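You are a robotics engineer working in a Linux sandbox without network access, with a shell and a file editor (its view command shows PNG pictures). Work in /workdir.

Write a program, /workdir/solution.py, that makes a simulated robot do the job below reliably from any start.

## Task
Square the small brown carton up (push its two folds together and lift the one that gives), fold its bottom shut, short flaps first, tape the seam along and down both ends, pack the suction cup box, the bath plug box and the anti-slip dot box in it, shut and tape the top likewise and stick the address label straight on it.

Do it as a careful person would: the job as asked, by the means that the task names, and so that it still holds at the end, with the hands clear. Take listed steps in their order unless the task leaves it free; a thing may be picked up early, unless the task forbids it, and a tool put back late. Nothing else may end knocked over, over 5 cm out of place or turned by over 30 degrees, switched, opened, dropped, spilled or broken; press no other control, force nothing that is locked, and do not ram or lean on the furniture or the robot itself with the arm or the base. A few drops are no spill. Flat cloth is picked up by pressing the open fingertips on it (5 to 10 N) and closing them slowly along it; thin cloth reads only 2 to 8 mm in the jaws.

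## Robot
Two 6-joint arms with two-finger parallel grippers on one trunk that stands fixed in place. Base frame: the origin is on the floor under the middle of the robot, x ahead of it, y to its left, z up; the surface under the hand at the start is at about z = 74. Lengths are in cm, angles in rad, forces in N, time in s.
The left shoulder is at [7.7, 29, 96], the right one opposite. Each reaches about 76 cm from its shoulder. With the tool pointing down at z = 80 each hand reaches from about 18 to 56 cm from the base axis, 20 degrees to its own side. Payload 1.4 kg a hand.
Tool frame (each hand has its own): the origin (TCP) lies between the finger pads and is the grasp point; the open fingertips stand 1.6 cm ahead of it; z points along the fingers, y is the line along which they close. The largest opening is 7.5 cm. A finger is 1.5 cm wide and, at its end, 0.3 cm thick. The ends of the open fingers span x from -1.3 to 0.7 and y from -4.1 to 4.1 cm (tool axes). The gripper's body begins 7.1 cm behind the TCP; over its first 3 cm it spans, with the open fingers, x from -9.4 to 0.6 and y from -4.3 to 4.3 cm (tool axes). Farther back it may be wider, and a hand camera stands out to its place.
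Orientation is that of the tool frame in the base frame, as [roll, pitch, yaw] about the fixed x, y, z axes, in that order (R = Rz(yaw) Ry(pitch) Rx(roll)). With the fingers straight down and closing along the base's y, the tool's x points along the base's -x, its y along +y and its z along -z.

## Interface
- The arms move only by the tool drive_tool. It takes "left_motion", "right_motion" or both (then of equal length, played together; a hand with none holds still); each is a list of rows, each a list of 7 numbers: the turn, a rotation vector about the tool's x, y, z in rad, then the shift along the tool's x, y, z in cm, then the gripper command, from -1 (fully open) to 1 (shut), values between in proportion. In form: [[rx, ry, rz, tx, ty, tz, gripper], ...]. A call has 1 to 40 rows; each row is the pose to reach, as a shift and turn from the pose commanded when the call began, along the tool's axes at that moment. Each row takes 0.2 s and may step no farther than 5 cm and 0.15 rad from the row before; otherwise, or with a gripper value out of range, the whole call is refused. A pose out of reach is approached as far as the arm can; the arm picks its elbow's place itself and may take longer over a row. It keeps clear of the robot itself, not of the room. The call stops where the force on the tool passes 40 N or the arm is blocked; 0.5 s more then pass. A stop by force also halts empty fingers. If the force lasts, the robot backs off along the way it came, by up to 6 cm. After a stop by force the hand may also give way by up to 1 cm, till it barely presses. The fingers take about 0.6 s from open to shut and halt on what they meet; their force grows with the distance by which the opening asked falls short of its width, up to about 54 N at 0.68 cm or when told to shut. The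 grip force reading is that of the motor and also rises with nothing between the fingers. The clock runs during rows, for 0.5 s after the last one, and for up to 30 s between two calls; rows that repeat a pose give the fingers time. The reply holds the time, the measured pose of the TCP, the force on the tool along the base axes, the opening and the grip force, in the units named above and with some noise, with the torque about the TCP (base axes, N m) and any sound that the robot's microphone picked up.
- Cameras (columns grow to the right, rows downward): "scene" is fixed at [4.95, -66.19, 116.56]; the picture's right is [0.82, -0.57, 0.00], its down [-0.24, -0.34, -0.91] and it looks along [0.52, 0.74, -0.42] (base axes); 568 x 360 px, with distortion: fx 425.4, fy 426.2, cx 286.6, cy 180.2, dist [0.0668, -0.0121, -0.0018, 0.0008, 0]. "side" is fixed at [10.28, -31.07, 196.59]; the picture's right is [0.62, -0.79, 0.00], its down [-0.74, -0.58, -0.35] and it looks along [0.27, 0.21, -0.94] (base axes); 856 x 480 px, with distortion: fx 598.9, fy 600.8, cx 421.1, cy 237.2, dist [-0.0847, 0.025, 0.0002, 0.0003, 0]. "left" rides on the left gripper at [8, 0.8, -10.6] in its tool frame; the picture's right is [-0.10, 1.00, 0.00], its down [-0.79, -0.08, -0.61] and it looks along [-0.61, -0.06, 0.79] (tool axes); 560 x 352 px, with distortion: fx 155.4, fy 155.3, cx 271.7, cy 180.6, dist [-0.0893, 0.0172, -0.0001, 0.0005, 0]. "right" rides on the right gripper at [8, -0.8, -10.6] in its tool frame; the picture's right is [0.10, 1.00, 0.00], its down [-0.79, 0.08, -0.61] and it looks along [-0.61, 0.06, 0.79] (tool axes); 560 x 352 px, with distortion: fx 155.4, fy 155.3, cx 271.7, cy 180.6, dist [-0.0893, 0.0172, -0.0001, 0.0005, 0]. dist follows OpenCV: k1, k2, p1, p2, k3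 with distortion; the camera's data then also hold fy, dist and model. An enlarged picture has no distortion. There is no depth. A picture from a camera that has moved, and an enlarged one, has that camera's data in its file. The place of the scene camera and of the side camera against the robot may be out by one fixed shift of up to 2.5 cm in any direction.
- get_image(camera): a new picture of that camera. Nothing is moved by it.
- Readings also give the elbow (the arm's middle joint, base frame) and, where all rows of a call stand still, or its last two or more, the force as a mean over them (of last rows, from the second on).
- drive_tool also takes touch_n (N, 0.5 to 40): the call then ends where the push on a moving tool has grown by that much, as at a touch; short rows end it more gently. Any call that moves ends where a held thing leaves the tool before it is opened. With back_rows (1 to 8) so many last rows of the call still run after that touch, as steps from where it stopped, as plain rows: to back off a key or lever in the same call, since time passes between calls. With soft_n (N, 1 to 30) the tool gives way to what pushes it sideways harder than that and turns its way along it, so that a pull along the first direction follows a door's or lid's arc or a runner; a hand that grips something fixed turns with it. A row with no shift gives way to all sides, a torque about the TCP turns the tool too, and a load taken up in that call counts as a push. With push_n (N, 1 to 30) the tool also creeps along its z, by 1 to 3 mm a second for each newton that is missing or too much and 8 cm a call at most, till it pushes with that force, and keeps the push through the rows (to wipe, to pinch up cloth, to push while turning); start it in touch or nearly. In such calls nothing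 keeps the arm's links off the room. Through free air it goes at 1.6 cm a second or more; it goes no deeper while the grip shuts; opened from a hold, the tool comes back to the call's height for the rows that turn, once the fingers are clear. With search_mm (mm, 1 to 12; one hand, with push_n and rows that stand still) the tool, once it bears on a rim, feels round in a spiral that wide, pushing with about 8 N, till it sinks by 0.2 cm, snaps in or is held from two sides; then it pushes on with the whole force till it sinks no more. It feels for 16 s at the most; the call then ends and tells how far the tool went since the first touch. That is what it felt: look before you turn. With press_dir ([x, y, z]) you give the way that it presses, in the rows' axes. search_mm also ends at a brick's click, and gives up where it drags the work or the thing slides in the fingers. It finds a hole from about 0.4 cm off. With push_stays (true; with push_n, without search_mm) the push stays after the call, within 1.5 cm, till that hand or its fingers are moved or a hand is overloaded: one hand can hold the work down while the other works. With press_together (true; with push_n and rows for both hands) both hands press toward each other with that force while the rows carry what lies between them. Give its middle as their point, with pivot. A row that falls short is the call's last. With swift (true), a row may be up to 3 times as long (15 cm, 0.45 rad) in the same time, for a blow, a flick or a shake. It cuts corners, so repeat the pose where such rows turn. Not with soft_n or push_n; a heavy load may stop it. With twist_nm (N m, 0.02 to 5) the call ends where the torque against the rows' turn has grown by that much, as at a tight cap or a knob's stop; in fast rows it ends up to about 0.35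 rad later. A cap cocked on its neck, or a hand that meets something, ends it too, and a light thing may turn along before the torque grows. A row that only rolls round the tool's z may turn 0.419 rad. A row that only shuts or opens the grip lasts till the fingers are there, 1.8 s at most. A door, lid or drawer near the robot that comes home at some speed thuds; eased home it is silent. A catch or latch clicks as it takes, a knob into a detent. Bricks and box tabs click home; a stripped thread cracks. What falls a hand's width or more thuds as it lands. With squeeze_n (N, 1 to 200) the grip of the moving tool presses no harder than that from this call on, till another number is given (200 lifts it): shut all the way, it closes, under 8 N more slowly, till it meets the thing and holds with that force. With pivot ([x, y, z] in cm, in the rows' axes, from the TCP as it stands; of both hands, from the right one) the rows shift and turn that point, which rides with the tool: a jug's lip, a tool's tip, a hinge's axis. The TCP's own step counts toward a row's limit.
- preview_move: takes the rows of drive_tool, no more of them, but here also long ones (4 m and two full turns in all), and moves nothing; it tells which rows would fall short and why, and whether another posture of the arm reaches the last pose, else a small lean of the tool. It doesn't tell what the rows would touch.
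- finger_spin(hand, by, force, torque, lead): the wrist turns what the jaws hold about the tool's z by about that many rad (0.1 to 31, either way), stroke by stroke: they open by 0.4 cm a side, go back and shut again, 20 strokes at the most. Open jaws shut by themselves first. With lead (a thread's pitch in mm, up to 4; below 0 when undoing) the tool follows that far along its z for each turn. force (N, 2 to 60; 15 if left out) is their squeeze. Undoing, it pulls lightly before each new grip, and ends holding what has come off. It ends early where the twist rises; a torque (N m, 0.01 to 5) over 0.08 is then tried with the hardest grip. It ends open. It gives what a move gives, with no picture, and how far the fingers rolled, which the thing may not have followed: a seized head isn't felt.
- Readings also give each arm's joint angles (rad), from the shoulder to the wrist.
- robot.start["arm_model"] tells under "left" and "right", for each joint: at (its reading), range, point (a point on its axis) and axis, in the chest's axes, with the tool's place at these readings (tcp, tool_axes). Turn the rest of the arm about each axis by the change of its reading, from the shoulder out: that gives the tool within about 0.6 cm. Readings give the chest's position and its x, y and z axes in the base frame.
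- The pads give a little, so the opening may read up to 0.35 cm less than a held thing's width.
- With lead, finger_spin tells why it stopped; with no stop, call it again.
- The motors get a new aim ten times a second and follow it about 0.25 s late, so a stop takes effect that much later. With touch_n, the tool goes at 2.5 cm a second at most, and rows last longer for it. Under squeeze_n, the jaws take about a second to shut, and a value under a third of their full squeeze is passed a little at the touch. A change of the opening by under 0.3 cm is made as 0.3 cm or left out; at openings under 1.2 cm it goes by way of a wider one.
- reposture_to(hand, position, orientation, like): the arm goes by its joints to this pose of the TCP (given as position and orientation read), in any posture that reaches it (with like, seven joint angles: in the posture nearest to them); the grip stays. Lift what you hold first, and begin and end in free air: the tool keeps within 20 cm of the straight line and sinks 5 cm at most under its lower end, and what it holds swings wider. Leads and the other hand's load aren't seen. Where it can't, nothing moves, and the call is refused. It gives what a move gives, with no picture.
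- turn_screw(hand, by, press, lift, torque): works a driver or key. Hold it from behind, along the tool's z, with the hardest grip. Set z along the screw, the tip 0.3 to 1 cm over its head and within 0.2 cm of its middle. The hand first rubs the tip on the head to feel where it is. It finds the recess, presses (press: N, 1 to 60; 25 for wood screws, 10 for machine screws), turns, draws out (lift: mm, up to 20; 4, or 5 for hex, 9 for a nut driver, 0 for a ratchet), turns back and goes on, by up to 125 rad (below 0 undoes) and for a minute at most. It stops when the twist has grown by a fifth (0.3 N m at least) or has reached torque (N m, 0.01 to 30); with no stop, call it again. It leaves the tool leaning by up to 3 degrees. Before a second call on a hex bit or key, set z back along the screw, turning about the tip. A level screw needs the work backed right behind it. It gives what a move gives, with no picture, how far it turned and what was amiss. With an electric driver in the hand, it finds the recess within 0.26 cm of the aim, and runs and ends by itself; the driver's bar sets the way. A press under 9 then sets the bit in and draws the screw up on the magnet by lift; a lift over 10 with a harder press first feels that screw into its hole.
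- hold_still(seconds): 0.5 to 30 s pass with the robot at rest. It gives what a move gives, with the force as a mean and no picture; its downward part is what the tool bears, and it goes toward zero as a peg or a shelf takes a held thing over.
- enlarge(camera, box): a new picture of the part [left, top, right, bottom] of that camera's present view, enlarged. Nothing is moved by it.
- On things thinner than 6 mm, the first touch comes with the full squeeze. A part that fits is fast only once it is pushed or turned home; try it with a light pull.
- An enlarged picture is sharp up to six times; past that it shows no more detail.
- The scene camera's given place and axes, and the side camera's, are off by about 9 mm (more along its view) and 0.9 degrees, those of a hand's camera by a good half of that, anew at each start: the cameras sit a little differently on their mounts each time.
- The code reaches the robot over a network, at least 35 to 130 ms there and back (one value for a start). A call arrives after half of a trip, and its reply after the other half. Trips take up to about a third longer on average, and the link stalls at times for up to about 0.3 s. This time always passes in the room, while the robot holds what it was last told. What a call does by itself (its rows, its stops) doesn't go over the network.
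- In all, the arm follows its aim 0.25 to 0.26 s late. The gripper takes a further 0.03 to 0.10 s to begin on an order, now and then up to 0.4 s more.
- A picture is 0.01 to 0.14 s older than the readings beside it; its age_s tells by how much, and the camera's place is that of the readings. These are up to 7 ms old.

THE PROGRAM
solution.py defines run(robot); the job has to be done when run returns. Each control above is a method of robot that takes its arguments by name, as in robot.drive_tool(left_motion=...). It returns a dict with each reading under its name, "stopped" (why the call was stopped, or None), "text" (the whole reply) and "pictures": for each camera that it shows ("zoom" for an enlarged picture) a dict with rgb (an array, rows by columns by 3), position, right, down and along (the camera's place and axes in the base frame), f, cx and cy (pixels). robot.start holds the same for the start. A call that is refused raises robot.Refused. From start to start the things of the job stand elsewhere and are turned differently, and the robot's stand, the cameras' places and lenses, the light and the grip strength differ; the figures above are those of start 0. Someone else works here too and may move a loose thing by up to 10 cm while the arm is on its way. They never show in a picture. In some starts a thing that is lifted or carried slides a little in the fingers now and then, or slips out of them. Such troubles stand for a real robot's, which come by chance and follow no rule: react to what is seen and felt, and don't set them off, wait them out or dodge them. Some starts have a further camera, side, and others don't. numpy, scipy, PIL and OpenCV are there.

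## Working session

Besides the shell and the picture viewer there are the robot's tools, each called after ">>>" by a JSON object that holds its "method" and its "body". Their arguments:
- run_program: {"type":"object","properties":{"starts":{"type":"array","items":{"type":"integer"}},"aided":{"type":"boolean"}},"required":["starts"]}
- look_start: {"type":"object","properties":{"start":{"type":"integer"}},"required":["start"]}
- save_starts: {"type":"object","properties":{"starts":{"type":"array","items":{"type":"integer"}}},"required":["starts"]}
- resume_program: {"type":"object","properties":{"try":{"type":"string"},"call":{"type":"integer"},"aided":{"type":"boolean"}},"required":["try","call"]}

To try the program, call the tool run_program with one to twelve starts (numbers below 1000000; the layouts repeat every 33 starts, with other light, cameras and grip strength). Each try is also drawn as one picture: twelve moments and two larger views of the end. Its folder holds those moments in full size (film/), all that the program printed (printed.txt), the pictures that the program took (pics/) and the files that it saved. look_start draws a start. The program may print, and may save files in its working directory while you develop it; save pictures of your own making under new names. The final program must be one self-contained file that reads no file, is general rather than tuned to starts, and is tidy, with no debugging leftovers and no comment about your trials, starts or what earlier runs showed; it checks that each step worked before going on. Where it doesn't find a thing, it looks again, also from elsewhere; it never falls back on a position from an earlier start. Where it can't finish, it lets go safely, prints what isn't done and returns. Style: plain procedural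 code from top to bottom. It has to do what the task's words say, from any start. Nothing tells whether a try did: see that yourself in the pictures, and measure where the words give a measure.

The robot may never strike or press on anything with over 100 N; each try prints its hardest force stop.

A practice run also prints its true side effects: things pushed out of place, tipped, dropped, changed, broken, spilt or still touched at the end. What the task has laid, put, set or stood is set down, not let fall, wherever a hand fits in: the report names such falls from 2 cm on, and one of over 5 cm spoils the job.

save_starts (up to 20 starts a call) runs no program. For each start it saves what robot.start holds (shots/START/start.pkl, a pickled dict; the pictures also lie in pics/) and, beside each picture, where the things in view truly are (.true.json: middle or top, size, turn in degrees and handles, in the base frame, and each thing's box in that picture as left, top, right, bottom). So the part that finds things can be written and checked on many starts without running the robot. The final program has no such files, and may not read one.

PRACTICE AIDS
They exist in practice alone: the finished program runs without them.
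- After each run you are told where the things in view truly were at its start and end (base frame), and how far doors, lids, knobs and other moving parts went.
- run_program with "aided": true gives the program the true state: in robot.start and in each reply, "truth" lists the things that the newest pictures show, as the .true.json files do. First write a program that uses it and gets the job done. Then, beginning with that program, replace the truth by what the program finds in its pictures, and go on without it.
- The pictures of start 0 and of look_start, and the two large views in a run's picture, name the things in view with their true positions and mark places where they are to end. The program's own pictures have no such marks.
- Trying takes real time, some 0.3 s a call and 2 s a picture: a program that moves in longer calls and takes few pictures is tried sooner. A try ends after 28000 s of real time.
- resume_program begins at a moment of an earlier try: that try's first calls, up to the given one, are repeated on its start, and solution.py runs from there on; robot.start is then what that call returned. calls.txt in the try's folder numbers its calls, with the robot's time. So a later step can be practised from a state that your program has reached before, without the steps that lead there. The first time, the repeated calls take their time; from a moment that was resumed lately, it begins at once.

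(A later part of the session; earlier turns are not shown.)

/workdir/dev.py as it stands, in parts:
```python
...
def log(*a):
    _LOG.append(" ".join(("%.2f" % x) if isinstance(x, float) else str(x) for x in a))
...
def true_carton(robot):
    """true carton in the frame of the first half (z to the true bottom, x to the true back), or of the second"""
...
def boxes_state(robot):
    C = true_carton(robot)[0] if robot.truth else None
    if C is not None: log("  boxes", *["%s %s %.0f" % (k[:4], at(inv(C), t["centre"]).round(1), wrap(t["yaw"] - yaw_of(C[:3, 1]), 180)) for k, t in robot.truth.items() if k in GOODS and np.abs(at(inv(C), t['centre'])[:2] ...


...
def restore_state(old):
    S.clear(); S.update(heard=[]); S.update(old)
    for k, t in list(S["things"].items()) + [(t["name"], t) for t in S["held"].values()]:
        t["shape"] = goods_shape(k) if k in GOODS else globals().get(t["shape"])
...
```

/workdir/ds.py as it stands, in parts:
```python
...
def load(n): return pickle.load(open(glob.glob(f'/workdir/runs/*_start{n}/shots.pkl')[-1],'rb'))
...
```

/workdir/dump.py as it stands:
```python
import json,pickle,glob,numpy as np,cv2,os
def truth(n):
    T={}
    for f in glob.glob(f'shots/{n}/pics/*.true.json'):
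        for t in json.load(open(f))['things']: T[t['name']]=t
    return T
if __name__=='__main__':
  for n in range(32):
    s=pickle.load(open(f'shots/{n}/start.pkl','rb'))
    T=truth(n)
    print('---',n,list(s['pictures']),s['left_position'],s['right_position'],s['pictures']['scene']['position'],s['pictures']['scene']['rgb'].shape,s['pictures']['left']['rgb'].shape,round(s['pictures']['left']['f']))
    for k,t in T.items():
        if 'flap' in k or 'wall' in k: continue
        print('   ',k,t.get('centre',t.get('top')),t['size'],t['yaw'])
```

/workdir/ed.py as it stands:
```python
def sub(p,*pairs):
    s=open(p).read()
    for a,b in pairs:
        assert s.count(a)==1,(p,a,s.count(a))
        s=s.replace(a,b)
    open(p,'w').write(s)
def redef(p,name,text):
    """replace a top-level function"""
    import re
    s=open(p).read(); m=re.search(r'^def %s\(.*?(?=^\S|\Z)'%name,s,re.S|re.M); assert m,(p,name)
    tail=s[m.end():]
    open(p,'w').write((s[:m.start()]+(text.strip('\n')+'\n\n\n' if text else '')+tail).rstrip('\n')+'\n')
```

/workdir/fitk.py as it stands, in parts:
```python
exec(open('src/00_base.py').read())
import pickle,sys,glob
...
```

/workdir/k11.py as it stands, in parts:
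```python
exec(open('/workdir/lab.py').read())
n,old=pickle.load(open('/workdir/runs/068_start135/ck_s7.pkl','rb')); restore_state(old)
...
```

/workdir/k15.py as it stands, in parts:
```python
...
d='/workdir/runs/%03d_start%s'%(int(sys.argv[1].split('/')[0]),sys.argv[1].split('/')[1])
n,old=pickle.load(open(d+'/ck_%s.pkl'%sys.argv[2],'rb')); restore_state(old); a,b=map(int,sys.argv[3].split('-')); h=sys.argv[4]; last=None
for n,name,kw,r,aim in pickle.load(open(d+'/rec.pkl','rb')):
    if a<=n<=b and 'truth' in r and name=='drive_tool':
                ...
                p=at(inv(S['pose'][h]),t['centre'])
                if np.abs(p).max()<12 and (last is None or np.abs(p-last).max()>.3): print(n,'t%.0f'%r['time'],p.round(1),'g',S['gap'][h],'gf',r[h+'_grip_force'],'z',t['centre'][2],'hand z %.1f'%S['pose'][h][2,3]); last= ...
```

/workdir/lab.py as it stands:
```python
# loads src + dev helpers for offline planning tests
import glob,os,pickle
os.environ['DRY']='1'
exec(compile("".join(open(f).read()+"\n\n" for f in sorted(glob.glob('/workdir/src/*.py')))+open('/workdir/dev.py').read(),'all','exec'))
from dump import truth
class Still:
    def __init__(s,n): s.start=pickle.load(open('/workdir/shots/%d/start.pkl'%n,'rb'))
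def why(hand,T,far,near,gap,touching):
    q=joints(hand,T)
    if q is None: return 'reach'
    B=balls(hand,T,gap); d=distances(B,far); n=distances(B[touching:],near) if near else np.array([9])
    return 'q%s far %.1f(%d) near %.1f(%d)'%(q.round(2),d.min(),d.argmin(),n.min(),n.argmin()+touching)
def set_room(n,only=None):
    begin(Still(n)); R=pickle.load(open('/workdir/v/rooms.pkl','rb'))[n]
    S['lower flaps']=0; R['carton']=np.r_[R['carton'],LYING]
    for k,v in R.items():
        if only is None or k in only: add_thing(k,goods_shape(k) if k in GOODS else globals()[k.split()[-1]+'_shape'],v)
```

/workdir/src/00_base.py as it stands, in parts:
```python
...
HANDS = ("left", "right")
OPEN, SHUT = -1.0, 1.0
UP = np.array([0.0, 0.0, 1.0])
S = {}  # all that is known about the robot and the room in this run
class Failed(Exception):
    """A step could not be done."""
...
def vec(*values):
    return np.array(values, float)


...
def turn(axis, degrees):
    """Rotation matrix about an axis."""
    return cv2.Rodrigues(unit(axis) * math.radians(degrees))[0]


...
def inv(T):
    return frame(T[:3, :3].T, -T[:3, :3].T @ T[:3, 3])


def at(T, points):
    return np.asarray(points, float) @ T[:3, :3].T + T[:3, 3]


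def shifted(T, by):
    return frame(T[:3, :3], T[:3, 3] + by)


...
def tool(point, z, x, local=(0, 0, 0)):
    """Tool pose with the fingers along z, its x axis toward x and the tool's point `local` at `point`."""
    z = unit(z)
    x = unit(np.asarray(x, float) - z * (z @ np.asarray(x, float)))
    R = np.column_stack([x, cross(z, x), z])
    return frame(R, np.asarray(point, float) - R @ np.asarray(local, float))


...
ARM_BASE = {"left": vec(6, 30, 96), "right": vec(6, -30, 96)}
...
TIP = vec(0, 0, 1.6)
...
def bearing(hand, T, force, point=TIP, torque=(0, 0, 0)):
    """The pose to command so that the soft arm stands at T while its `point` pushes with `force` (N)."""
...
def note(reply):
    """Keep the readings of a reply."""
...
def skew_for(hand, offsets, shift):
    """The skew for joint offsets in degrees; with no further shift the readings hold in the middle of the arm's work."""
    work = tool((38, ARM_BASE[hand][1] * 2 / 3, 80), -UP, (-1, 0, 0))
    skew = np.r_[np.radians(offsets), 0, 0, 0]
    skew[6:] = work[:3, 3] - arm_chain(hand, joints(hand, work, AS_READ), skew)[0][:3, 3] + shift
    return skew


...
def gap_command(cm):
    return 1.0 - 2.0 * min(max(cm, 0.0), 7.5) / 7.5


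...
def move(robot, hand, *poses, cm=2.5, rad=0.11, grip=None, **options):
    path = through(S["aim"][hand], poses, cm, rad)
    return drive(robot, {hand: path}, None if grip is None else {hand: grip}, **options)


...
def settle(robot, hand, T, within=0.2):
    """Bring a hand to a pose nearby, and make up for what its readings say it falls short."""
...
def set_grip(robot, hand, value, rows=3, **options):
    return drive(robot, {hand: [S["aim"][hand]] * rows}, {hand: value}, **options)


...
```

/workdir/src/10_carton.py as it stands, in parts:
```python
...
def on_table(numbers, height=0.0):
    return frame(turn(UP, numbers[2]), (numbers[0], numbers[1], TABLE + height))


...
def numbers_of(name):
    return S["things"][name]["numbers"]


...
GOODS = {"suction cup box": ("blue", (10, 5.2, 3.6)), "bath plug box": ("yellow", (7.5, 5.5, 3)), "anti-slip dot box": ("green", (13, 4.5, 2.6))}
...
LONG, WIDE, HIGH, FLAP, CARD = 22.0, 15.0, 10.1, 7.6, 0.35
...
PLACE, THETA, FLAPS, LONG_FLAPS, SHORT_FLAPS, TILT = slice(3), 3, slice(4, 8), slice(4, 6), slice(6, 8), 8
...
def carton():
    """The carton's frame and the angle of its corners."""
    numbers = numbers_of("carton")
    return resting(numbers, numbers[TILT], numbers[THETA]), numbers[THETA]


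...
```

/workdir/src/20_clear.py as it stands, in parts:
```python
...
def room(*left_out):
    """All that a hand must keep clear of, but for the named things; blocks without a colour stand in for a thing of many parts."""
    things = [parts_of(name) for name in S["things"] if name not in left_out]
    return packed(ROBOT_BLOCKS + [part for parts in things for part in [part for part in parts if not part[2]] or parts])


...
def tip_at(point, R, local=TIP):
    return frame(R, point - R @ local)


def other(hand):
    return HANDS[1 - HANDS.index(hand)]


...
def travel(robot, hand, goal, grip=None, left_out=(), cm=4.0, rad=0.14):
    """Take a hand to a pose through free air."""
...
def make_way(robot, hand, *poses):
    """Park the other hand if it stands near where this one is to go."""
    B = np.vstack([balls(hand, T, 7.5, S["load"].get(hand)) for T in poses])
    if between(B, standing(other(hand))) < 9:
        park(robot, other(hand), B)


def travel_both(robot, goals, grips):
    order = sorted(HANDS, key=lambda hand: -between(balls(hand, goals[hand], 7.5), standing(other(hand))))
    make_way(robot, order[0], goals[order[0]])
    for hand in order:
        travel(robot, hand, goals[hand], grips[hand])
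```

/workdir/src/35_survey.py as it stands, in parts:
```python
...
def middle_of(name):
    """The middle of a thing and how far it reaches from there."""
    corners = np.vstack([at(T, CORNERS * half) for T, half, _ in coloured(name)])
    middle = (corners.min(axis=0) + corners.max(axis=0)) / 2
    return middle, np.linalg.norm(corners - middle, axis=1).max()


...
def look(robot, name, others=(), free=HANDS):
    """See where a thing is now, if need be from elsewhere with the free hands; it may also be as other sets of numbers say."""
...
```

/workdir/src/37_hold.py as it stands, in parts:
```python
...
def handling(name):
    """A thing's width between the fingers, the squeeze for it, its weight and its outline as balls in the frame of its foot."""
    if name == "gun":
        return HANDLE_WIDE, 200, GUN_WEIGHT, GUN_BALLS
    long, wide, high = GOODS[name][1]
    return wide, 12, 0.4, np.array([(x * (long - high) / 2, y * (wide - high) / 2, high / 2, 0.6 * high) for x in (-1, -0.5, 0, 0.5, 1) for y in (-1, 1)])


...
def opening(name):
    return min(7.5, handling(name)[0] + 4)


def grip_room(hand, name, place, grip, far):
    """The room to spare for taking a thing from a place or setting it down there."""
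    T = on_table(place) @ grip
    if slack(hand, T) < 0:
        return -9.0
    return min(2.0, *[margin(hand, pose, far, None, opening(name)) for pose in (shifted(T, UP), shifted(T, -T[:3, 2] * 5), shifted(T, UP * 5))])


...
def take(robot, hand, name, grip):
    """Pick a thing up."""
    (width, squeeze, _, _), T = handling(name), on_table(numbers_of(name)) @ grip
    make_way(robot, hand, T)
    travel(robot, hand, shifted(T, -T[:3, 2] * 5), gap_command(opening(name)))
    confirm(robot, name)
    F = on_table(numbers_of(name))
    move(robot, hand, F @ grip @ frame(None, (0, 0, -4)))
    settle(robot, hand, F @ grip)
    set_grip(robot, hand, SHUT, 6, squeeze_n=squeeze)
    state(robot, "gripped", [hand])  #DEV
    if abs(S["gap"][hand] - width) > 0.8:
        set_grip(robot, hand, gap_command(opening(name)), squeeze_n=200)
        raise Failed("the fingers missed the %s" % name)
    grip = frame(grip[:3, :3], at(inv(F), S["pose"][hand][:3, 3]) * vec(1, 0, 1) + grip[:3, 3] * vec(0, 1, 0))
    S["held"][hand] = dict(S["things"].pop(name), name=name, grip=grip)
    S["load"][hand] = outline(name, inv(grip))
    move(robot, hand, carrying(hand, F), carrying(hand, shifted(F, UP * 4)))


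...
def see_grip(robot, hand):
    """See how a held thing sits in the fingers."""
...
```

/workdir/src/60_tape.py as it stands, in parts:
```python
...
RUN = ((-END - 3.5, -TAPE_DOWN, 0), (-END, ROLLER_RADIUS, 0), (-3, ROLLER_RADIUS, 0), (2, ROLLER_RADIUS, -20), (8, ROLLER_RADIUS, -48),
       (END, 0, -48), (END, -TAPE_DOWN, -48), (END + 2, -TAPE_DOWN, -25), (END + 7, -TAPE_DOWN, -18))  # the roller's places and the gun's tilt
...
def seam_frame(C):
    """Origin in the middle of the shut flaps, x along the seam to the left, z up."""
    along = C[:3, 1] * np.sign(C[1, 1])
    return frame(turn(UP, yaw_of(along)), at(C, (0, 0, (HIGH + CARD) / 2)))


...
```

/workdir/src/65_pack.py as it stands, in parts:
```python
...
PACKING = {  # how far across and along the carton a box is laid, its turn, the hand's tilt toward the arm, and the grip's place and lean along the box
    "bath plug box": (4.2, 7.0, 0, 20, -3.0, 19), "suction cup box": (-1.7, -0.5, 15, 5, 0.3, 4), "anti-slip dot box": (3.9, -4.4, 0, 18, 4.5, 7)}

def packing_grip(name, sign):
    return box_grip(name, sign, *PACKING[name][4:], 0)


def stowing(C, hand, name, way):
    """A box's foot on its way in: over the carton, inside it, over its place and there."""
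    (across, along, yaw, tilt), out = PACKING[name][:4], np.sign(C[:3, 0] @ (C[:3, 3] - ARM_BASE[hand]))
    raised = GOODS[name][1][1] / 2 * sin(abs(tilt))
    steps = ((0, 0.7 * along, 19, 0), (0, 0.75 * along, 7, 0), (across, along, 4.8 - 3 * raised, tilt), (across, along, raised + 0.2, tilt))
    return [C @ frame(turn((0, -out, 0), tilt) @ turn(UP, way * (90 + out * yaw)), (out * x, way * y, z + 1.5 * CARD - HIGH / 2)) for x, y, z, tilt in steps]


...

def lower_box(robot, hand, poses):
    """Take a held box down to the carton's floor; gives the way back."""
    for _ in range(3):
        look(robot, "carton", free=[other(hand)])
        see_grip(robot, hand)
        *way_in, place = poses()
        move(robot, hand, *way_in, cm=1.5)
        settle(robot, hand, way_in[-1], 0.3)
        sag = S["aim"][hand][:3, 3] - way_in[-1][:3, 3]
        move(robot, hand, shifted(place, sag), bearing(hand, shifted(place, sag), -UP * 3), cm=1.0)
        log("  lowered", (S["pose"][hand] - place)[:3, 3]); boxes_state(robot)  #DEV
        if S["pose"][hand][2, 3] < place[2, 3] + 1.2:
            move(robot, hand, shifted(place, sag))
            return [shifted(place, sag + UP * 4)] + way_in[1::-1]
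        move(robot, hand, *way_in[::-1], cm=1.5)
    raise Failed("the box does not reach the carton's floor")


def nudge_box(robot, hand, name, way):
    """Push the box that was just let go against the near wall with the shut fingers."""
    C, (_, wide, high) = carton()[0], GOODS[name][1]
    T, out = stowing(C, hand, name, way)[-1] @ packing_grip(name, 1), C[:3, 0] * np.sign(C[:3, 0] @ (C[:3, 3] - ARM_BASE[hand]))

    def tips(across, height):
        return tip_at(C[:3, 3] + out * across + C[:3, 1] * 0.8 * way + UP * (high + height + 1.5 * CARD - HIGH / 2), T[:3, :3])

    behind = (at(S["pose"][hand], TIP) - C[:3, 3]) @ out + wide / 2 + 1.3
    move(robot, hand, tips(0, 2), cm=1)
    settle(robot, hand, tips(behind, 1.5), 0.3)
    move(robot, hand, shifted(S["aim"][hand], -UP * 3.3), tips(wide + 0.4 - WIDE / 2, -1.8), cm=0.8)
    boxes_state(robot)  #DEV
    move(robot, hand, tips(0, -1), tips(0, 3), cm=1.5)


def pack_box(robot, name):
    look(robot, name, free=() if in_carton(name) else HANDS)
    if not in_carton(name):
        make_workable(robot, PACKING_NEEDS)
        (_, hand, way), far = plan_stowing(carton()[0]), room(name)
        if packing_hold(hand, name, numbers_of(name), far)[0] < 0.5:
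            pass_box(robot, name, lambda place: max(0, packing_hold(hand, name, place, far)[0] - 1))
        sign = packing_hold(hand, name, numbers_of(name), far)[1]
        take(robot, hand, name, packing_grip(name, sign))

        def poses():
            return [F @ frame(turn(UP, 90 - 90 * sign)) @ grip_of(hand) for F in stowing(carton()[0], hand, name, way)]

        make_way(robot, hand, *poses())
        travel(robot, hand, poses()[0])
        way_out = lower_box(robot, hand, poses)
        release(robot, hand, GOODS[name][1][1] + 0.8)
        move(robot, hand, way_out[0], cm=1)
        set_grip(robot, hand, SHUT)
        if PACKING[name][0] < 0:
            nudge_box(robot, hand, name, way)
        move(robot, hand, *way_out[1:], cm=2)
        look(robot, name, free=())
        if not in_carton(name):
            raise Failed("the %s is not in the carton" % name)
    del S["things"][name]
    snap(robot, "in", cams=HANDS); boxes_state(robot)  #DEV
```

```bash
cd /workdir && export OMP_NUM_THREADS=1 && python - <<'E'
from ed import *
sub('src/65_pack.py',('(-1.7, -0.5, 15, 5, 0.3, 4)','(-1.6, 0.1, 15, 5, 0.3, 4)'))
redef('src/65_pack.py','lower_box','''def lower_box(robot, hand, poses):
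    """Take a held box down to the carton's floor; gives the way back."""
    for allowance in (0.6, 0.9, 1.2):
        look(robot, "carton", free=[other(hand)])
        see_grip(robot, hand)
        *way_in, place = poses()
        move(robot, hand, *way_in, cm=1.5)
        settle(robot, hand, way_in[-1], 0.3)
        sag = S["aim"][hand][:3, 3] - way_in[-1][:3, 3]
        move(robot, hand, shifted(place, sag), bearing(hand, shifted(place, sag), -UP * 3), cm=1.0)
        log("  lowered", (S["pose"][hand] - place)[:3, 3]); boxes_state(robot)  #DEV
        if S["pose"][hand][2, 3] < place[2, 3] + allowance:
            move(robot, hand, shifted(place, sag))
            return [shifted(place, sag + UP * 5)] + way_in[1::-1]
        move(robot, hand, *way_in[::-1], cm=1.5)
    raise Failed("the box does not reach the carton's floor")
''')
redef('src/65_pack.py','nudge_box','''def nudge_box(robot, hand, name, way):
    """Push the box that was just let go against the near wall with the shut fingers."""
    C, (_, wide, high) = carton()[0], GOODS[name][1]
    side = np.sign(C[:3, 0] @ (C[:3, 3] - ARM_BASE[hand]))
    R, out = turn(UP, -way * side * PACKING[name][2]) @ (stowing(C, hand, name, way)[-1] @ packing_grip(name, 1))[:3, :3], C[:3, 0] * side

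    def tips(across, height):
        return tip_at(C[:3, 3] + out * across + C[:3, 1] * 0.5 * way + UP * (high + height + 1.5 * CARD - HIGH / 2), R)

    behind = (at(S["pose"][hand], TIP) - C[:3, 3]) @ out + wide / 2 + 1.5
    move(robot, hand, tips(0, 2), cm=1)
    settle(robot, hand, tips(behind, 1.5), 0.3)
    move(robot, hand, shifted(S["aim"][hand], -UP * 3.3), tips(wide + 0.4 - WIDE / 2, -1.8), cm=0.8)
    boxes_state(robot)  #DEV
    move(robot, hand, tips(0, -1), tips(0, 3), cm=1.5)
''')
sub('src/65_pack.py',('''        set_grip(robot, hand, SHUT)
        if PACKING[name][0] < 0:
            nudge_box(robot, hand, name, way)
        move(robot, hand, *way_out[1:], cm=2)
''','''        set_grip(robot, hand, SHUT, 6, squeeze_n=8)
        if S["gap"][hand] > 1:
            set_grip(robot, hand, OPEN)
        elif PACKING[name][0] < 0:
            nudge_box(robot, hand, name, way)
        move(robot, hand, *way_out[1:], cm=2, squeeze_n=200)
'''))
sub('src/00_base.py',('tool((38, ARM_BASE[hand][1] * 2 / 3, 80), -UP, (-1, 0, 0))','tool((30, ARM_BASE[hand][1], 99), -UP, (-1, 0, 0))'),
('the readings hold in the middle of the arm\'s work','the readings hold straight ahead of the shoulder'))
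redef('src/35_survey.py','confirm','''def stayed(robot, name):
    """Whether a thing is still where the hands are about to take it."""
    aims, before = dict(S["aim"]), numbers_of(name)
    look(robot, name)
    if np.linalg.norm((numbers_of(name) - before)[PLACE] * vec(1, 1, middle_of(name)[1] / 60)) > 1.5:
        return False
    if any(S["aim"][hand] is not aims[hand] for hand in HANDS):
        travel_both(robot, aims, S["grip"])
    return True


def confirm(robot, name):
    if not stayed(robot, name):
        raise Failed("the %s was moved" % name)
''')
sub('src/37_hold.py',('''    (width, squeeze, _, _), T = handling(name), on_table(numbers_of(name)) @ grip
    make_way(robot, hand, T)
    travel(robot, hand, shifted(T, -T[:3, 2] * 5), gap_command(opening(name)))
    confirm(robot, name)
''','''    width, squeeze, _, _ = handling(name)
    for tries_left in (2, 1, 0):
        T = on_table(numbers_of(name)) @ grip
        make_way(robot, hand, T)
        travel(robot, hand, shifted(T, -T[:3, 2] * 5), gap_command(opening(name)))
        if stayed(robot, name):
            break
        log("! moved", name, numbers_of(name))  #DEV
        if not tries_left or grip_room(hand, name, numbers_of(name), grip, room(name)) < 0:
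            raise Failed("the %s was moved" % name)
'''))
E
cat src/20_clear.py; sed -n '/straddle at \[7.23/,/does not hold the seam/p' <(sed 's/  */ /g; s/\[ /[/g' runs/071_start183/log.txt) | cut -c1-150 | head -12
```

```text
# ---------------------------------------------------------------- keeping clear
# A hand and its arm are a set of balls (x, y, z, radius); the things of the room are blocks (pose, half sizes).

FINGER_BALLS = np.repeat([  # y is counted outward from the pad
    (-0.4, 0.1, 1.35, 0.25), (0.35, 0.1, 1.35, 0.25), (0.2, 0.3, -1.0, 0.4), (-2.0, 0.25, -0.5, 0.4),
    (-3.7, 0.45, -2.6, 0.5), (-0.1, 0.7, -3.3, 0.7), (-5.5, 0.7, -4.0, 0.7), (-8.5, 0.9, -5.3, 0.9),
    (-0.5, 1.1, -5.4, 1.1), (-3.5, 1.1, -5.2, 1.1)], 2, axis=0)
FINGER_SIDES = np.tile((1, -1), len(FINGER_BALLS) // 2)
BODY_BALLS = np.array([(x, y, -8.5, 2.0) for x in (-1.3, -4.4, -7.5) for y in (-2.4, 0, 2.4)]
                      + [(-4.4, 0, z, 3.1) for z in (-11.5, -14, -16.5, -19)]
                      + [(0.5, 0, -11.7, 1.0), (3, 0, -11.7, 1.0), (5.5, 0, -11.7, 1.0), (8.4, 0, -11.4, 2.3)])
LINK_BALLS = np.array([(0, 0, 0.5, 0.5, 0, 3.6), (0, 0, 0.4, 0.2, 0.4, 3.0)]  # shares of the arm's five points, and radius
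                      + [(0, 0, 0, 0.6, 0.4, 3.1), (0, 0, 0, 0.3, 0.7, 3.1), (0, 0, -0.2, 0.33, 0.87, 1.6)]
                      + [(0, 1 - t, t, 0, 0, 4.0 if t else 6.0) for t in np.linspace(0, 1, 7)] + [(0.2, 0.8, 0, 0, 0, 5.8), (0.4, 0.6, 0, 0, 0, 4.4)])
TIPS, FINGERS = 8, len(FINGER_BALLS)  # so many of a hand's first balls are its fingertips and its fingers
ROBOT_BLOCKS = [(frame(None, (0, 0, 70)), vec(15.5, 42, 20)), (frame(None, (-8, 0, 110)), vec(5, 5, 40)), (frame(None, (-4, 0, 160)), vec(12, 13, 20)),
                (frame(None, (6, 30, 95)), vec(6.5, 5.5, 6.5)), (frame(None, (6, -30, 95)), vec(6.5, 5.5, 6.5))]


def packed(blocks):
    return np.array([b[0][:3, :3] for b in blocks]), np.array([b[0][:3, 3] for b in blocks]), np.array([b[1] for b in blocks])


def room(*left_out):
    """All that a hand must keep clear of, but for the named things; blocks without a colour stand in for a thing of many parts."""
    things = [parts_of(name) for name in S["things"] if name not in left_out]
    return packed(ROBOT_BLOCKS + [part for parts in things for part in [part for part in parts if not part[2]] or parts])


def fixtures(*left_out):
    """The room without the things that can be moved out of the way."""
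    return room("carton", *GOODS, *left_out)


def cubes(B):
    """Blocks round those balls that are near the table."""
    return [block(frame(None, ball[:3]), [2 * ball[3]] * 3) for ball in B if ball[2] - ball[3] < TABLE + 5]


def balls_at(hand, q, gap, load=None):
    T, points = arm_chain(hand, q)
    own = np.vstack([FINGER_BALLS, BODY_BALLS] + ([] if load is None else [load]))
    own[:FINGERS, 1] = (own[:FINGERS, 1] + gap / 2) * FINGER_SIDES
    own[:, :3] = at(T, own[:, :3])
    return np.vstack([own, np.column_stack([LINK_BALLS[:, :5] @ np.array(points), LINK_BALLS[:, 5]])])


def balls(hand, T, gap=0.0, load=None):
    """Balls of a hand, its load and its arm in the base frame."""
    return balls_at(hand, reached(hand, T), gap, load)


def distances(B, blocks):
    """Distance of each ball from the nearest of the packed blocks."""
    R, p, half = blocks
    d = np.abs(R.transpose(0, 2, 1) @ (B[:, :3].T - p[:, :, None])) - half[:, :, None]
    return (np.sqrt((np.maximum(d, 0) ** 2).sum(axis=1)) + np.minimum(d.max(axis=1), 0)).min(axis=0) - B[:, 3]


def between(A, B):
    """Least distance between two sets of balls."""
    return float((np.linalg.norm(A[:, None, :3] - B[None, :, :3], axis=2) - A[:, None, 3] - B[None, :, 3]).min())


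def margin(hand, T, far, near=None, gap=0.0, touching=TIPS, load=None):
    """Room to spare at a pose in cm, where 0.1 rad to a joint's limit counts as 1 cm. The first balls may touch `near`."""
    spare = 10 * slack(hand, T)
    if spare < 0:
        return spare - 2
    B = balls(hand, T, gap, load)
    spare = min(spare, distances(B, far).min())
    return spare if near is None else min(spare, distances(B[touching:], near).min())


def leanings(most, rolls=range(0, 360, 30)):
    """Orientations of a tool that points down, leaning by up to `most` degrees."""
    found = []
    for lean in range(0, most + 1, 15):
        for way in range(0, 360, 30 if lean else 360):
            tilt = turn((cos(way), sin(way), 0), lean)
            found += [tilt @ tool((0, 0, 0), -UP, (cos(roll), sin(roll), 0))[:3, :3] for roll in rolls]
    return found


def tip_at(point, R, local=TIP):
    return frame(R, point - R @ local)


def other(hand):
    return HANDS[1 - HANDS.index(hand)]


def standing(hand):
    """Balls of a hand where it is now."""
    return balls(hand, S["pose"][hand], S["gap"][hand], S["load"].get(hand))


def spare_room(B, blocks, partner):
    """Distance of each ball from the blocks and from the other arm's balls."""
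    apart_from = (np.linalg.norm(B[:, None, :3] - partner[None, :, :3], axis=2) - partner[:, 3]).min(axis=1) - B[:, 3] - 1
    return np.minimum(distances(B, blocks), apart_from)


def free_way(hand, a, b, ends, gap, blocks, wanted):
    """Whether the straight way between two sets of joint angles keeps clear; less is asked near the tight `ends`."""
    load, partner = S["load"].get(hand), standing(other(hand))
    marks = [(B, spare_room(B, blocks, partner)) for B in (balls_at(hand, q, gap, load) for q in ends)]
    count = int(np.abs((b - a) * vec(50, 50, 40, 25, 20, 12)).sum() / 2.0) + 1
    for i in sorted(range(1, count + 1), key=lambda i: -(i & -i)):
        B = balls_at(hand, a + (b - a) * i / count, gap, load)
        need = np.min([had - 0.3 + wanted / 20 * np.linalg.norm(B[:, :3] - M[:, :3], axis=1) for M, had in marks], axis=0)
        if (spare_room(B, blocks, partner) < np.minimum(need, wanted)).any():
            return False
    return True


def within_limits(q, spare=0.02):
    return np.clip(q, JOINT_LOW + spare, JOINT_HIGH - spare)


def route(hand, start, goal, gap, blocks, wanted):
    """Joint angles on a free way from one pose to another, if there is one: straight, or else from two random trees."""
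    ends = [within_limits(reached(hand, T)) for T in (start, goal)]
    if free_way(hand, *ends, ends, gap, blocks, wanted):
        return ends
    dice = np.random.default_rng(0)
    trees = [[(q, None)] for q in ends]
    low, high = within_limits(vec(-1.6, -0.6, 0.6, -9, -1.3, -9), 0.08), within_limits(vec(1.6, 1.5, 2.7, 9, 1.3, 9), 0.08)
    for step in range(1200):
        tree, facing = trees[step % 2], trees[1 - step % 2]
        aim = dice.uniform(low, high) if step % 3 == 0 else np.clip(tree[dice.integers(len(tree))][0] + dice.normal(0, 0.3, 6), low, high)
        node = min(tree, key=lambda n: np.abs(n[0] - aim).sum())
        q = node[0] + (aim - node[0]) * min(1.0, dice.uniform(0.1, 0.5) / (np.abs(aim - node[0]).max() + 1e-9))
        if not free_way(hand, node[0], q, ends, gap, blocks, wanted):
            continue
        tree.append((q, node))
        meeting = min(facing, key=lambda n: np.abs(n[0] - q).sum())
        if free_way(hand, q, meeting[0], ends, gap, blocks, wanted):
            halves = [[], []]
            for half, node in zip(halves, (tree[-1], meeting)):
                while node:
                    half.append(node[0])
                    node = node[1]
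            way = halves[step % 2][::-1] + halves[1 - step % 2]
            kept = [0]
            while kept[-1] < len(way) - 1:
                i = kept[-1]
                kept.append(next(j for j in range(len(way) - 1, i, -1) if j == i + 1 or free_way(hand, way[i], way[j], ends, gap, blocks, wanted)))
            return [way[i] for i in kept]
    return None


def withdraw(robot, hand):
    """Take a hand a short way off from what it is near, with its fingers as they are."""
    blocks, partner, gap = room(), standing(other(hand)), S["gap"][hand]
    start = within_limits(reached(hand, S["pose"][hand]))
    steps = np.random.default_rng(0).normal(0, 1, (1000, 6)) * np.linspace(0, 0.3, 1000)[:, None] * vec(0.5, 0.7, 1, 1, 0.6, 0.3)

    def worth(q):
        B = balls_at(hand, q, gap, S["load"].get(hand))
        return min(3.0, spare_room(B, blocks, partner).min()) + B[0, 2] / 20 - np.abs((q - start) * vec(3, 2, 1.5, 1, 1.5, 1)).sum() / 2

    goal = next((q for q in sorted(within_limits(start + steps), key=worth, reverse=True) if free_way(hand, start, q, [start], gap, blocks, 1.5)), start)
    relaxed = S["aim"][hand] if hand in S["held"] else S["pose"][hand]
    drive(robot, {hand: line(S["aim"][hand], relaxed) + joint_path(hand, relaxed, arm_chain(hand, goal)[0], 2.0, 0.1)})


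def travel(robot, hand, goal, grip=None, left_out=(), cm=4.0, rad=0.14):
    """Take a hand to a pose through free air."""
    gap = S["gap"][hand] if grip is None else max(S["gap"][hand], (1 - grip) * 3.75)
    way = route(hand, S["aim"][hand], goal, gap, room(*left_out), 2.5) or route(hand, S["aim"][hand], goal, gap, room(*left_out), 0.8)
    if not way:
        raise Failed("the %s hand finds no free way" % hand)
    poses = [S["aim"][hand]] + [arm_chain(hand, q)[0] for q in way[1:]]
    path = [T for A, B in zip(poses, poses[1:]) for T in joint_path(hand, A, B, cm, rad)]
    reply = drive(robot, {hand: path}, None if grip is None else {hand: grip})
    if apart(S["aim"][hand], poses[-1])[0] > 3.5:
        raise Failed("the %s hand was stopped on its way" % hand)
    return reply


def park(robot, hand, keep_from):
    """Take a hand out of the way of some balls."""
    side, blocks, load = np.sign(ARM_BASE[hand][1]), room(), S["load"].get(hand)
    poses = [tool((x, side * y, z), -UP, (-1, 0, 0)) for z in (99, 104) for y in (33, 27, 40) for x in (30, 25, 20)]
    poses = [T for T in poses if slack(hand, T) > 0.1]
    travel(robot, hand, max(poses, key=lambda T: min(3.0, distances(balls(hand, T, 7.5, load), blocks).min()) + min(15, between(balls(hand, T, 7.5, load), keep_from)) / 5))


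def make_way(robot, hand, *poses):
    """Park the other hand if it stands near where this one is to go."""
    B = np.vstack([balls(hand, T, 7.5, S["load"].get(hand)) for T in poses])
    if between(B, standing(other(hand))) < 9:
        park(robot, other(hand), B)


def travel_both(robot, goals, grips):
    order = sorted(HANDS, key=lambda hand: -between(balls(hand, goals[hand], 7.5), standing(other(hand))))
    make_way(robot, order[0], goals[order[0]])
    for hand in order:
        travel(robot, hand, goals[hand], grips[hand])
 straddle at [7.23 -0.24 2.79]
#215 see carton [40.8 -6.3] [46. 89. 89. 89. 90. 90. 0.] err [0.3 -0. ] [1 2 23 20 -9 -9] s79 n141 d0.14 [69, 69, 61]
#218 see in hand [-0. -0.7] [0.3 0.2 0. -0.1] s75 n64 d2.65 ck ready0 call 218
#219 roll [-13.5 -5. 0. 0. 0. ] -> [-13.2 0.1 -5. ] 0 gun [0.4 0.2 -0.1] box [0.6 0.2]
 #220 drive_tool heard: rip
#220 roll [-12.5 -5. 0. 7. 0. ] -> [-9. 0.5 -5.1] 5 gun [0.1 0.2 0.1] box [3.1 0.2]
#221 roll [-12.5 -1.5 0. 3. 0. ] -> [-9.4 0.8 -2.1] 5 gun [0.4 0.1 -0. ] box [3.2 0.2]
#222 roll [-12.5 -0.3 0. 2.5 0. ] -> [-9.5 0.9 -0.8] 5 gun [0.5 0.1 -0. ] box [3.2 0.2]
#223 roll [-12.5 -0.3 0. 2.5 1. ] -> [-9.4 0.4 -0.2] 4 gun [0.4 0.1 -0.1] box [3.2 0.2]
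#224 roll [-12.5 -0.3 0. 2.5 2. ] -> [-9.4 -0.1 0.7] 4 gun [0.4 0.1 -0.1] box [3.2 0.2]
#225 roll [-12.5 -0.3 0. 2.5 3. ] -> [-9.6 -0.3 1.2] 3 gun [0.4 0.1 -0. ] box [3.1 0.2]
#226 roll [-12.5 -0.3 0. 2.5 4. ] -> [-9.6 -0.6 1.6] 3 gun [0.4 0.1 -0.1] box [3.1 0.2]
```

```bash
cd /workdir && sed -n '/straddle at \[8.55/,/straddle at \[7.23/p' <(sed 's/  */ /g; s/\[ /[/g' runs/071_start183/log.txt) | cut -c1-190 | head -40; grep -n "^ *21[0-5]" runs/071_start183/calls.txt | cut -c1-200
```

```text
 straddle at [8.55 0.11 0.15]
#174 see carton [40. -5.5] [48. 90. 89. 92. 90. 90. 0.] err [0.2 0.1] [3 2 -1 1 -9 -10] s76 n119 d0.17 [64, 58, 54]
 #175 drive_tool stopped in row 6 (right hand): the held thing left the tool; the commanded pose is now the measured one
!! FAILED tape the bottom the gun slipped from the fingers
#183 see carton [40.5 -6.2] [45. 89. 54. 53. 90. 90. 0.] err [0. 0.2] [0 2 1 -1 -9 -9] s76 n214 d0.15 [61, 47, 51, 64, 69, 60, 45]
#183 see gun [56.2 -42.4] [53.] err [-0.2 0.1] [1] s80 n88 d0.14
! shift gun right spare 0.0 bonus -0.4 [56. -42. 53.] [54 -42 40]
#192 t398 gripped R p[53.9 -50.8 77.9] e[0.3 -1. 2.5] a2.2 F[-2 -1 8] g2.2
#207 t419 gripped R p[50.1 -49. 76.3] e[-0. 0. -0.1] a0.2 F[0 -1 4] g2.2
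! straddle (8, 30, 1) 1.20
 straddle at [7.23 -0.24 2.79]
210:210 423.8 s get_image
211:211 423.9 s get_image
212:212 427.1 s drive_tool
213:213 429.2 s drive_tool
214:214 429.3 s get_image
215:215 429.4 s get_image
```

```bash
cd /workdir && ls runs/071_start183/pics | awk -F_ '$1>=208 && $1<=220' | tr '\n' ' '; cat m.py | head -30; ls runs/071_start183 | grep "look_2[01]"
```

```text
208_right.json 208_right.png 209_left.json 209_left.png 211_scene.json 211_scene.png 212_right.json 212_right.png 213_left.json 213_left.png #!/usr/bin/env python3
# usage: m.py [RUNNO|-] [glob] [cols] [width] -> prints log, montage of snaps in v/m.jpg
import sys,glob,cv2,numpy as np,os
a=sys.argv[1:]+[None]*4
runs=sorted(glob.glob('/workdir/runs/*'),key=lambda d:int(os.path.basename(d).split('_')[0]))
d=runs[-1] if a[0] in (None,'-') else glob.glob('/workdir/runs/%03d_start%s'%(int(a[0].split('/')[0]),(a[0].split('/')+['*'])[1]))[0]
pats=(a[1] or '*').split(',')
fs=sorted({f for p in pats for f in glob.glob(f'{d}/s[0-9]*{p}*.jpg')}); cols=int(a[2] or 3); w=int(a[3] or 520); h=w*5//8
print(d,len(fs),'pictures')
if a[1] is None and os.path.exists(d+'/log.txt'): print(__import__('re').sub(r'\[ ','[',__import__('re').sub(' +',' ',open(d+'/log.txt').read())))
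ims=[]
for f in fs:
    im=cv2.resize(cv2.imread(f),(w,h),interpolation=cv2.INTER_AREA); cv2.putText(im,os.path.basename(f)[1:-4],(4,14),0,.5,(0,255,255),1); ims.append(im)
if ims:
    while len(ims)%cols: ims.append(np.zeros_like(ims[0]))
    cv2.imwrite('/workdir/v/m.jpg',np.vstack([np.hstack(ims[i:i+cols]) for i in range(0,len(ims),cols)]),[cv2.IMWRITE_JPEG_QUALITY,90])
look_200_gun.pkl
look_204_gun.pkl
look_211_cart.pkl
look_215_cart.pkl
look_218_in h.pkl
```

```bash
cd /workdir && python -c "
import cv2,numpy as np
a=cv2.imread('runs/071_start183/pics/211_scene.png');b=cv2.imread('runs/071_start183/pics/213_left.png')
a=cv2.resize(a[110:290,150:430],(840,540),interpolation=cv2.INTER_CUBIC);b=cv2.resize(b,(859,540))
cv2.imwrite('v/m.jpg',np.hstack([a,b]))"; sed -n 205,222p runs/071_start183/calls.txt | tr '\n' ';'
```

```text
205 415.6 s drive_tool;206 416.8 s drive_tool;207 418.9 s drive_tool;208 420.3 s drive_tool;209 423.7 s drive_tool;210 423.8 s get_image;211 423.9 s get_image;212 427.1 s drive_tool;213 429.2 s drive_tool;214 429.3 s get_image;215 429.4 s get_image;216 437.8 s drive_tool;217 437.8 s get_image;218 437.9 s get_image;219 439.5 s drive_tool;220 441.5 s drive_tool;221 443.5 s drive_tool;222 444.5 s drive_tool;
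```

View /workdir/v/m.jpg

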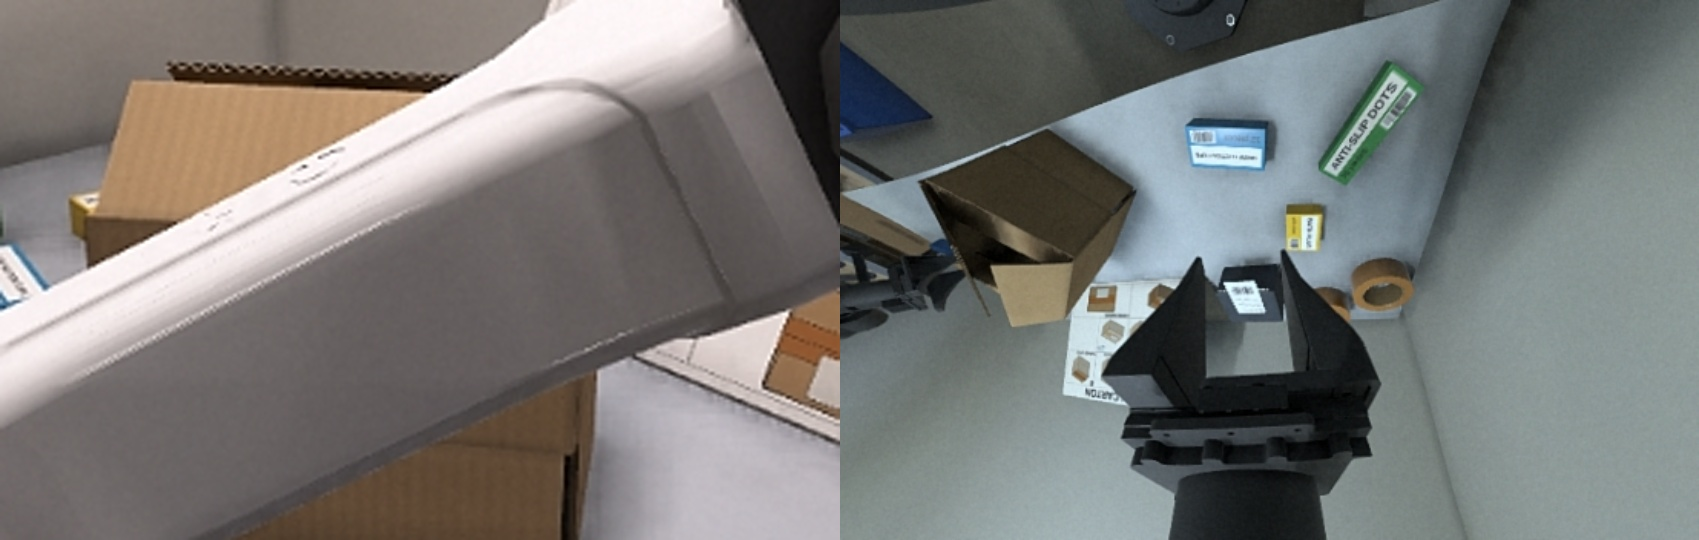

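```bash
cd /workdir && cat dev.py | head -120
```

```text
# ======== DEV HARNESS ========
import pickle, os, time, sys, traceback
np.set_printoptions(precision=2, suppress=True, linewidth=200)
_LOG = []
DRY = os.environ.get('DRY')
_REC = []
def log(*a):
    _LOG.append(" ".join(("%.2f" % x) if isinstance(x, float) else str(x) for x in a))
class Dev:
    def __init__(self, robot, n=0):
        self.r = robot; self.n = n; self.start = robot.start; self.Refused = robot.Refused
        self.truth = {t["name"].replace("small brown carton ", ""): t for t in robot.start.get("truth", [])}
        self.t = robot.start.get("time", 0)
    def __getattr__(self, name):
        f = getattr(self.r, name)
        def call(**kw):
            self.n += 1
            r = f(**kw)
            if "truth" in r:
                self.truth = {t["name"].replace("small brown carton ", ""): t for t in r["truth"]}
            self.t = r.get("time", self.t)
            _REC.append((self.n, name, {k: v for k, v in kw.items() if "motion" not in k}, {k: v for k, v in r.items() if k != "pictures"}, {h: S["aim"][h].copy() for h in S.get("aim", {})}))
            extra = [l for l in r["text"].split("\n") if l.split(":")[0] not in ("time", "chest position", "chest axes") and not l.startswith(("left_", "right_")) and "joints allow" not in l and "stops so far" not in l]
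            if name not in ("enlarge", "get_image", "preview_move") and extra:
                log("   #%d" % self.n, name, " | ".join(extra)[:260])
            return r
        return call
def state(robot, tag="", hands=HANDS):
    out = "#%d t%.0f %s" % (robot.n, robot.t, tag)
    for h in hands:
        P, A = S["pose"][h], S["aim"][h]
        out += " %s p%s e%s a%.1f F%s g%.1f" % (h[0].upper(), P[:3, 3].round(1), (P[:3, 3] - A[:3, 3]).round(1), math.degrees(apart(P, A)[1]), S["force"][h].round(0).astype(int), S["gap"][h])
    log(out)
def angles(robot):
    T = robot.truth
    g = lambda k: "%4.0f" % T[k]["now"] if k in T else "   ?"
    ins = T.get("inside", {})
    log("     wall", g("left wall"), g("right wall"), "| bot LRFB", *[g(s + " bottom flap") for s in ("left", "right", "front", "back")], "| top", *[g(s + " top flap") for s in ("left", "right", "front", "back")], "| in", ins.get("top"), ins.get("yaw"))
def dev_project(cam, P):
    d = np.atleast_2d(P) - cam["position"]
    z = d @ cam["along"]
    return np.c_[cam["f"] * (d @ cam["right"]) / z + cam["cx"], cam["f"] * (d @ cam["down"]) / z + cam["cy"]], z
def snap(robot, tag, centre=None, size=22, cams=("scene",)):
    for c in cams:
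        if c in HANDS:
            pic = robot.get_image(camera=c)["pictures"][c]
        else:
            cam = S["dev_cams"].get(c)
            if cam is None: continue
            uv, z = dev_project(cam, centre if centre is not None else S["dev_centre"])
            r = cam["f"] * size / z[0]
            H, W = cam["shape"][:2]
            box = [max(0, uv[0, 0] - r), max(0, uv[0, 1] - r * .62), min(W, uv[0, 0] + r), min(H, uv[0, 1] + r * .62)]
            try:
                pic = robot.enlarge(camera=c, box=[int(b) for b in box])["pictures"]["zoom"]
            except robot.Refused as e:
                log("snap refused", e); continue
        cv2.imwrite("s%03d_%s_%s.jpg" % (robot.n, tag, c), pic["rgb"][:, :, ::-1], [cv2.IMWRITE_JPEG_QUALITY, 92])
def checkpoint(robot, tag):
    keep = plain_state()
    pickle.dump((robot.n, keep), open("ck_%s.pkl" % tag, "wb"))
    _LOG[-1] += " ck %s call %d" % (tag, robot.n)
def run(robot):
    t0 = time.time()
    if RESUME:
        n, old = pickle.loads(RESUME)
        restore_state(old)
        robot = Dev(robot, n)
        if not robot.truth:
            robot.preview_move(left_motion=[[0, 0, 0, 0, 0, 0, S["grip"]["left"]]])
    else:
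        begin(robot)
        S["dev_cams"] = {c: dict({k: v for k, v in p.items() if k != "rgb"}, shape=p["rgb"].shape) for c, p in robot.start["pictures"].items()}
        robot = Dev(robot)
    try:
        experiment(robot)
    except Exception:
        log(traceback.format_exc()[-900:])
    log("real time %.0f s, calls %d, sim %.0f s" % (time.time() - t0, robot.n, robot.t))
    open("log.txt", "w").write("\n".join(_LOG) + "\n")
    pickle.dump(_REC, open("rec.pkl", "wb"))
def true_flat(robot):
    ins = robot.truth["inside"]
    R = turn(UP, ins["yaw"] + 90)
    p = vec(*ins["top"][:2], 74) + R[:, 0] * 4.5
    return frame(R, p)
def hzoom(robot, tag, hand, centre, size):
    pic = robot.get_image(camera=hand)["pictures"][hand]
    cam = {k: np.array(v) for k, v in pic.items() if k != "rgb"}
    uv, z = dev_project(cam, centre)
    r = cam["f"] * size / z[0]
    H, W = pic["rgb"].shape[:2]
    box = [max(0, uv[0, 0] - r), max(0, uv[0, 1] - r * .62), min(W, uv[0, 0] + r), min(H, uv[0, 1] + r * .62)]
    pic = robot.enlarge(camera=hand, box=[int(b) for b in box])["pictures"]["zoom"]
    cv2.imwrite("s%03d_%s_%s.jpg" % (robot.n, tag, hand), pic["rgb"][:, :, ::-1], [cv2.IMWRITE_JPEG_QUALITY, 92])
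def tr(robot, *names):
    for k, t in robot.truth.items():
        if any(n in k for n in names): log("     ", *[b for a, b in t.items() if a not in ("box", "size")], *(("in carton", at(inv(C), t["centre"]).round(1)) if k in GOODS and (C := true_carton(robot)[0]) is not None else ()))
def true_carton(robot):
    """true carton in the frame of the first half (z to the true bottom, x to the true back), or of the second"""
    T = robot.truth
    th = T["left wall"]["now"] if "left wall" in T else T["right wall"]["now"] if "right wall" in T else 180 - T["back wall"]["now"] if "back wall" in T else S.get("dev_theta", 90)
    S["dev_theta"] = th
    a, b, flaps = [], [], {}
    for s, name in enumerate(("back", "front", "left", "right")):
        if name + " wall" in T: a.append(wall(s, th)[0]); b.append(T[name + " wall"]["centre"])
        for e, end in ((1, "bottom"), (-1, "top")):
            t = T.get("%s %s flap" % (name, end))
            if t:
                flaps[s, e] = t["now"]; h, _, d, _, _ = flap(s, th, t["now"], e)
                a += [h, h + d * 3.8]; b += [t["pivot"], t["centre"]]
    a, b = np.array(a), np.array(b)
    if len(a) < 4: log("true_carton: too few parts"); return None, th, flaps
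    R = Rotation.align_vectors(b - b.mean(0), a - a.mean(0))[0].as_matrix()
    C = frame(R, b.mean(0) - R @ a.mean(0))
    if S.get("lower flaps"):
        return C @ frame(turn((0, 1, 0), 180)), 180 - th, {((1, 0, 2, 3)[s], -e): v for (s, e), v in flaps.items()}
    return C, th, flaps
def carton_state(robot, tag=""):
```

```bash
cd /workdir && export OMP_NUM_THREADS=1 && cat > k23.py <<'E'
# usage: k23.py RUN/START CK a-b hand : fingertip in the true seam frame
exec(open('/workdir/lab.py').read())
import sys
r,s=sys.argv[1].split('/'); d='/workdir/runs/%03d_start%s'%(int(r),s)
n,old=pickle.load(open(d+'/ck_%s.pkl'%sys.argv[2],'rb')); restore_state(old)
rec=pickle.load(open(d+'/rec.pkl','rb')); hand=sys.argv[4]
class Rb: pass
rb=Rb()
want=[i for part in sys.argv[3].split(',') for i in range(int(part.split('-')[0]),int(part.split('-')[-1])+1)]
for n,name,kw,r,aim in rec:
    if 'truth' in r: rb.truth={t["name"].replace("small brown carton ", ""): t for t in r["truth"]}
    if n in want and name!='get_image':
        note(r); C,th,fl=true_carton(rb); B=seam_frame(C); T=inv(B)@S['pose'][hand]
        print(n,name[:5],kw,'tip',at(T,TIP).round(1),'y',T[:3,1].round(2),'F',(B[:3,:3].T@S['force'][hand]).round(0),'gap',S['gap'][hand],'gf',r[hand+'_grip_force'],[round(fl.get((s,1),-1)) for s in range(4)])
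E
python k23.py 71/183 ready0 168-174,209-216 left
```

```text
168 drive {} tip [ 8.  -0.2  6.9] y [-0. -1.  0.] F [-1.  1.  1.] gap 7.5 gf 0.0 [52, 52, 102, 102]
171 drive {} tip [ 8.1 -0.2  1.8] y [ 0.01 -1.    0.01] F [-1. -0.  7.] gap 7.5 gf 0.1 [72, 73, 101, 102]
172 drive {} tip [ 8.4 -0.1  0.2] y [ 0. -1.  0.] F [ 4. -0. 22.] gap 4.73 gf 0.0 [91, 91, 99, 100]
209 drive {} tip [ 6.4  0.  14.5] y [-0. -1.  0.] F [ 1. -1. -1.] gap 7.5 gf 0.1 [53, 53, 98, 99]
212 drive {} tip [ 6.4 -0.1  6.5] y [-0.01 -1.    0.  ] F [-1. -0.  2.] gap 7.5 gf 0.0 [53, 53, 98, 99]
213 drive {} tip [ 7.  -0.5  2.8] y [-0.01 -1.    0.02] F [ 1. -0.  5.] gap 4.79 gf 0.0 [66, 69, 98, 99]
216 drive {} tip [ 7.  -0.5  2.8] y [-0.01 -1.    0.02] F [-0.  1.  4.] gap 4.79 gf 0.1 [66, 69, 98, 99]
```

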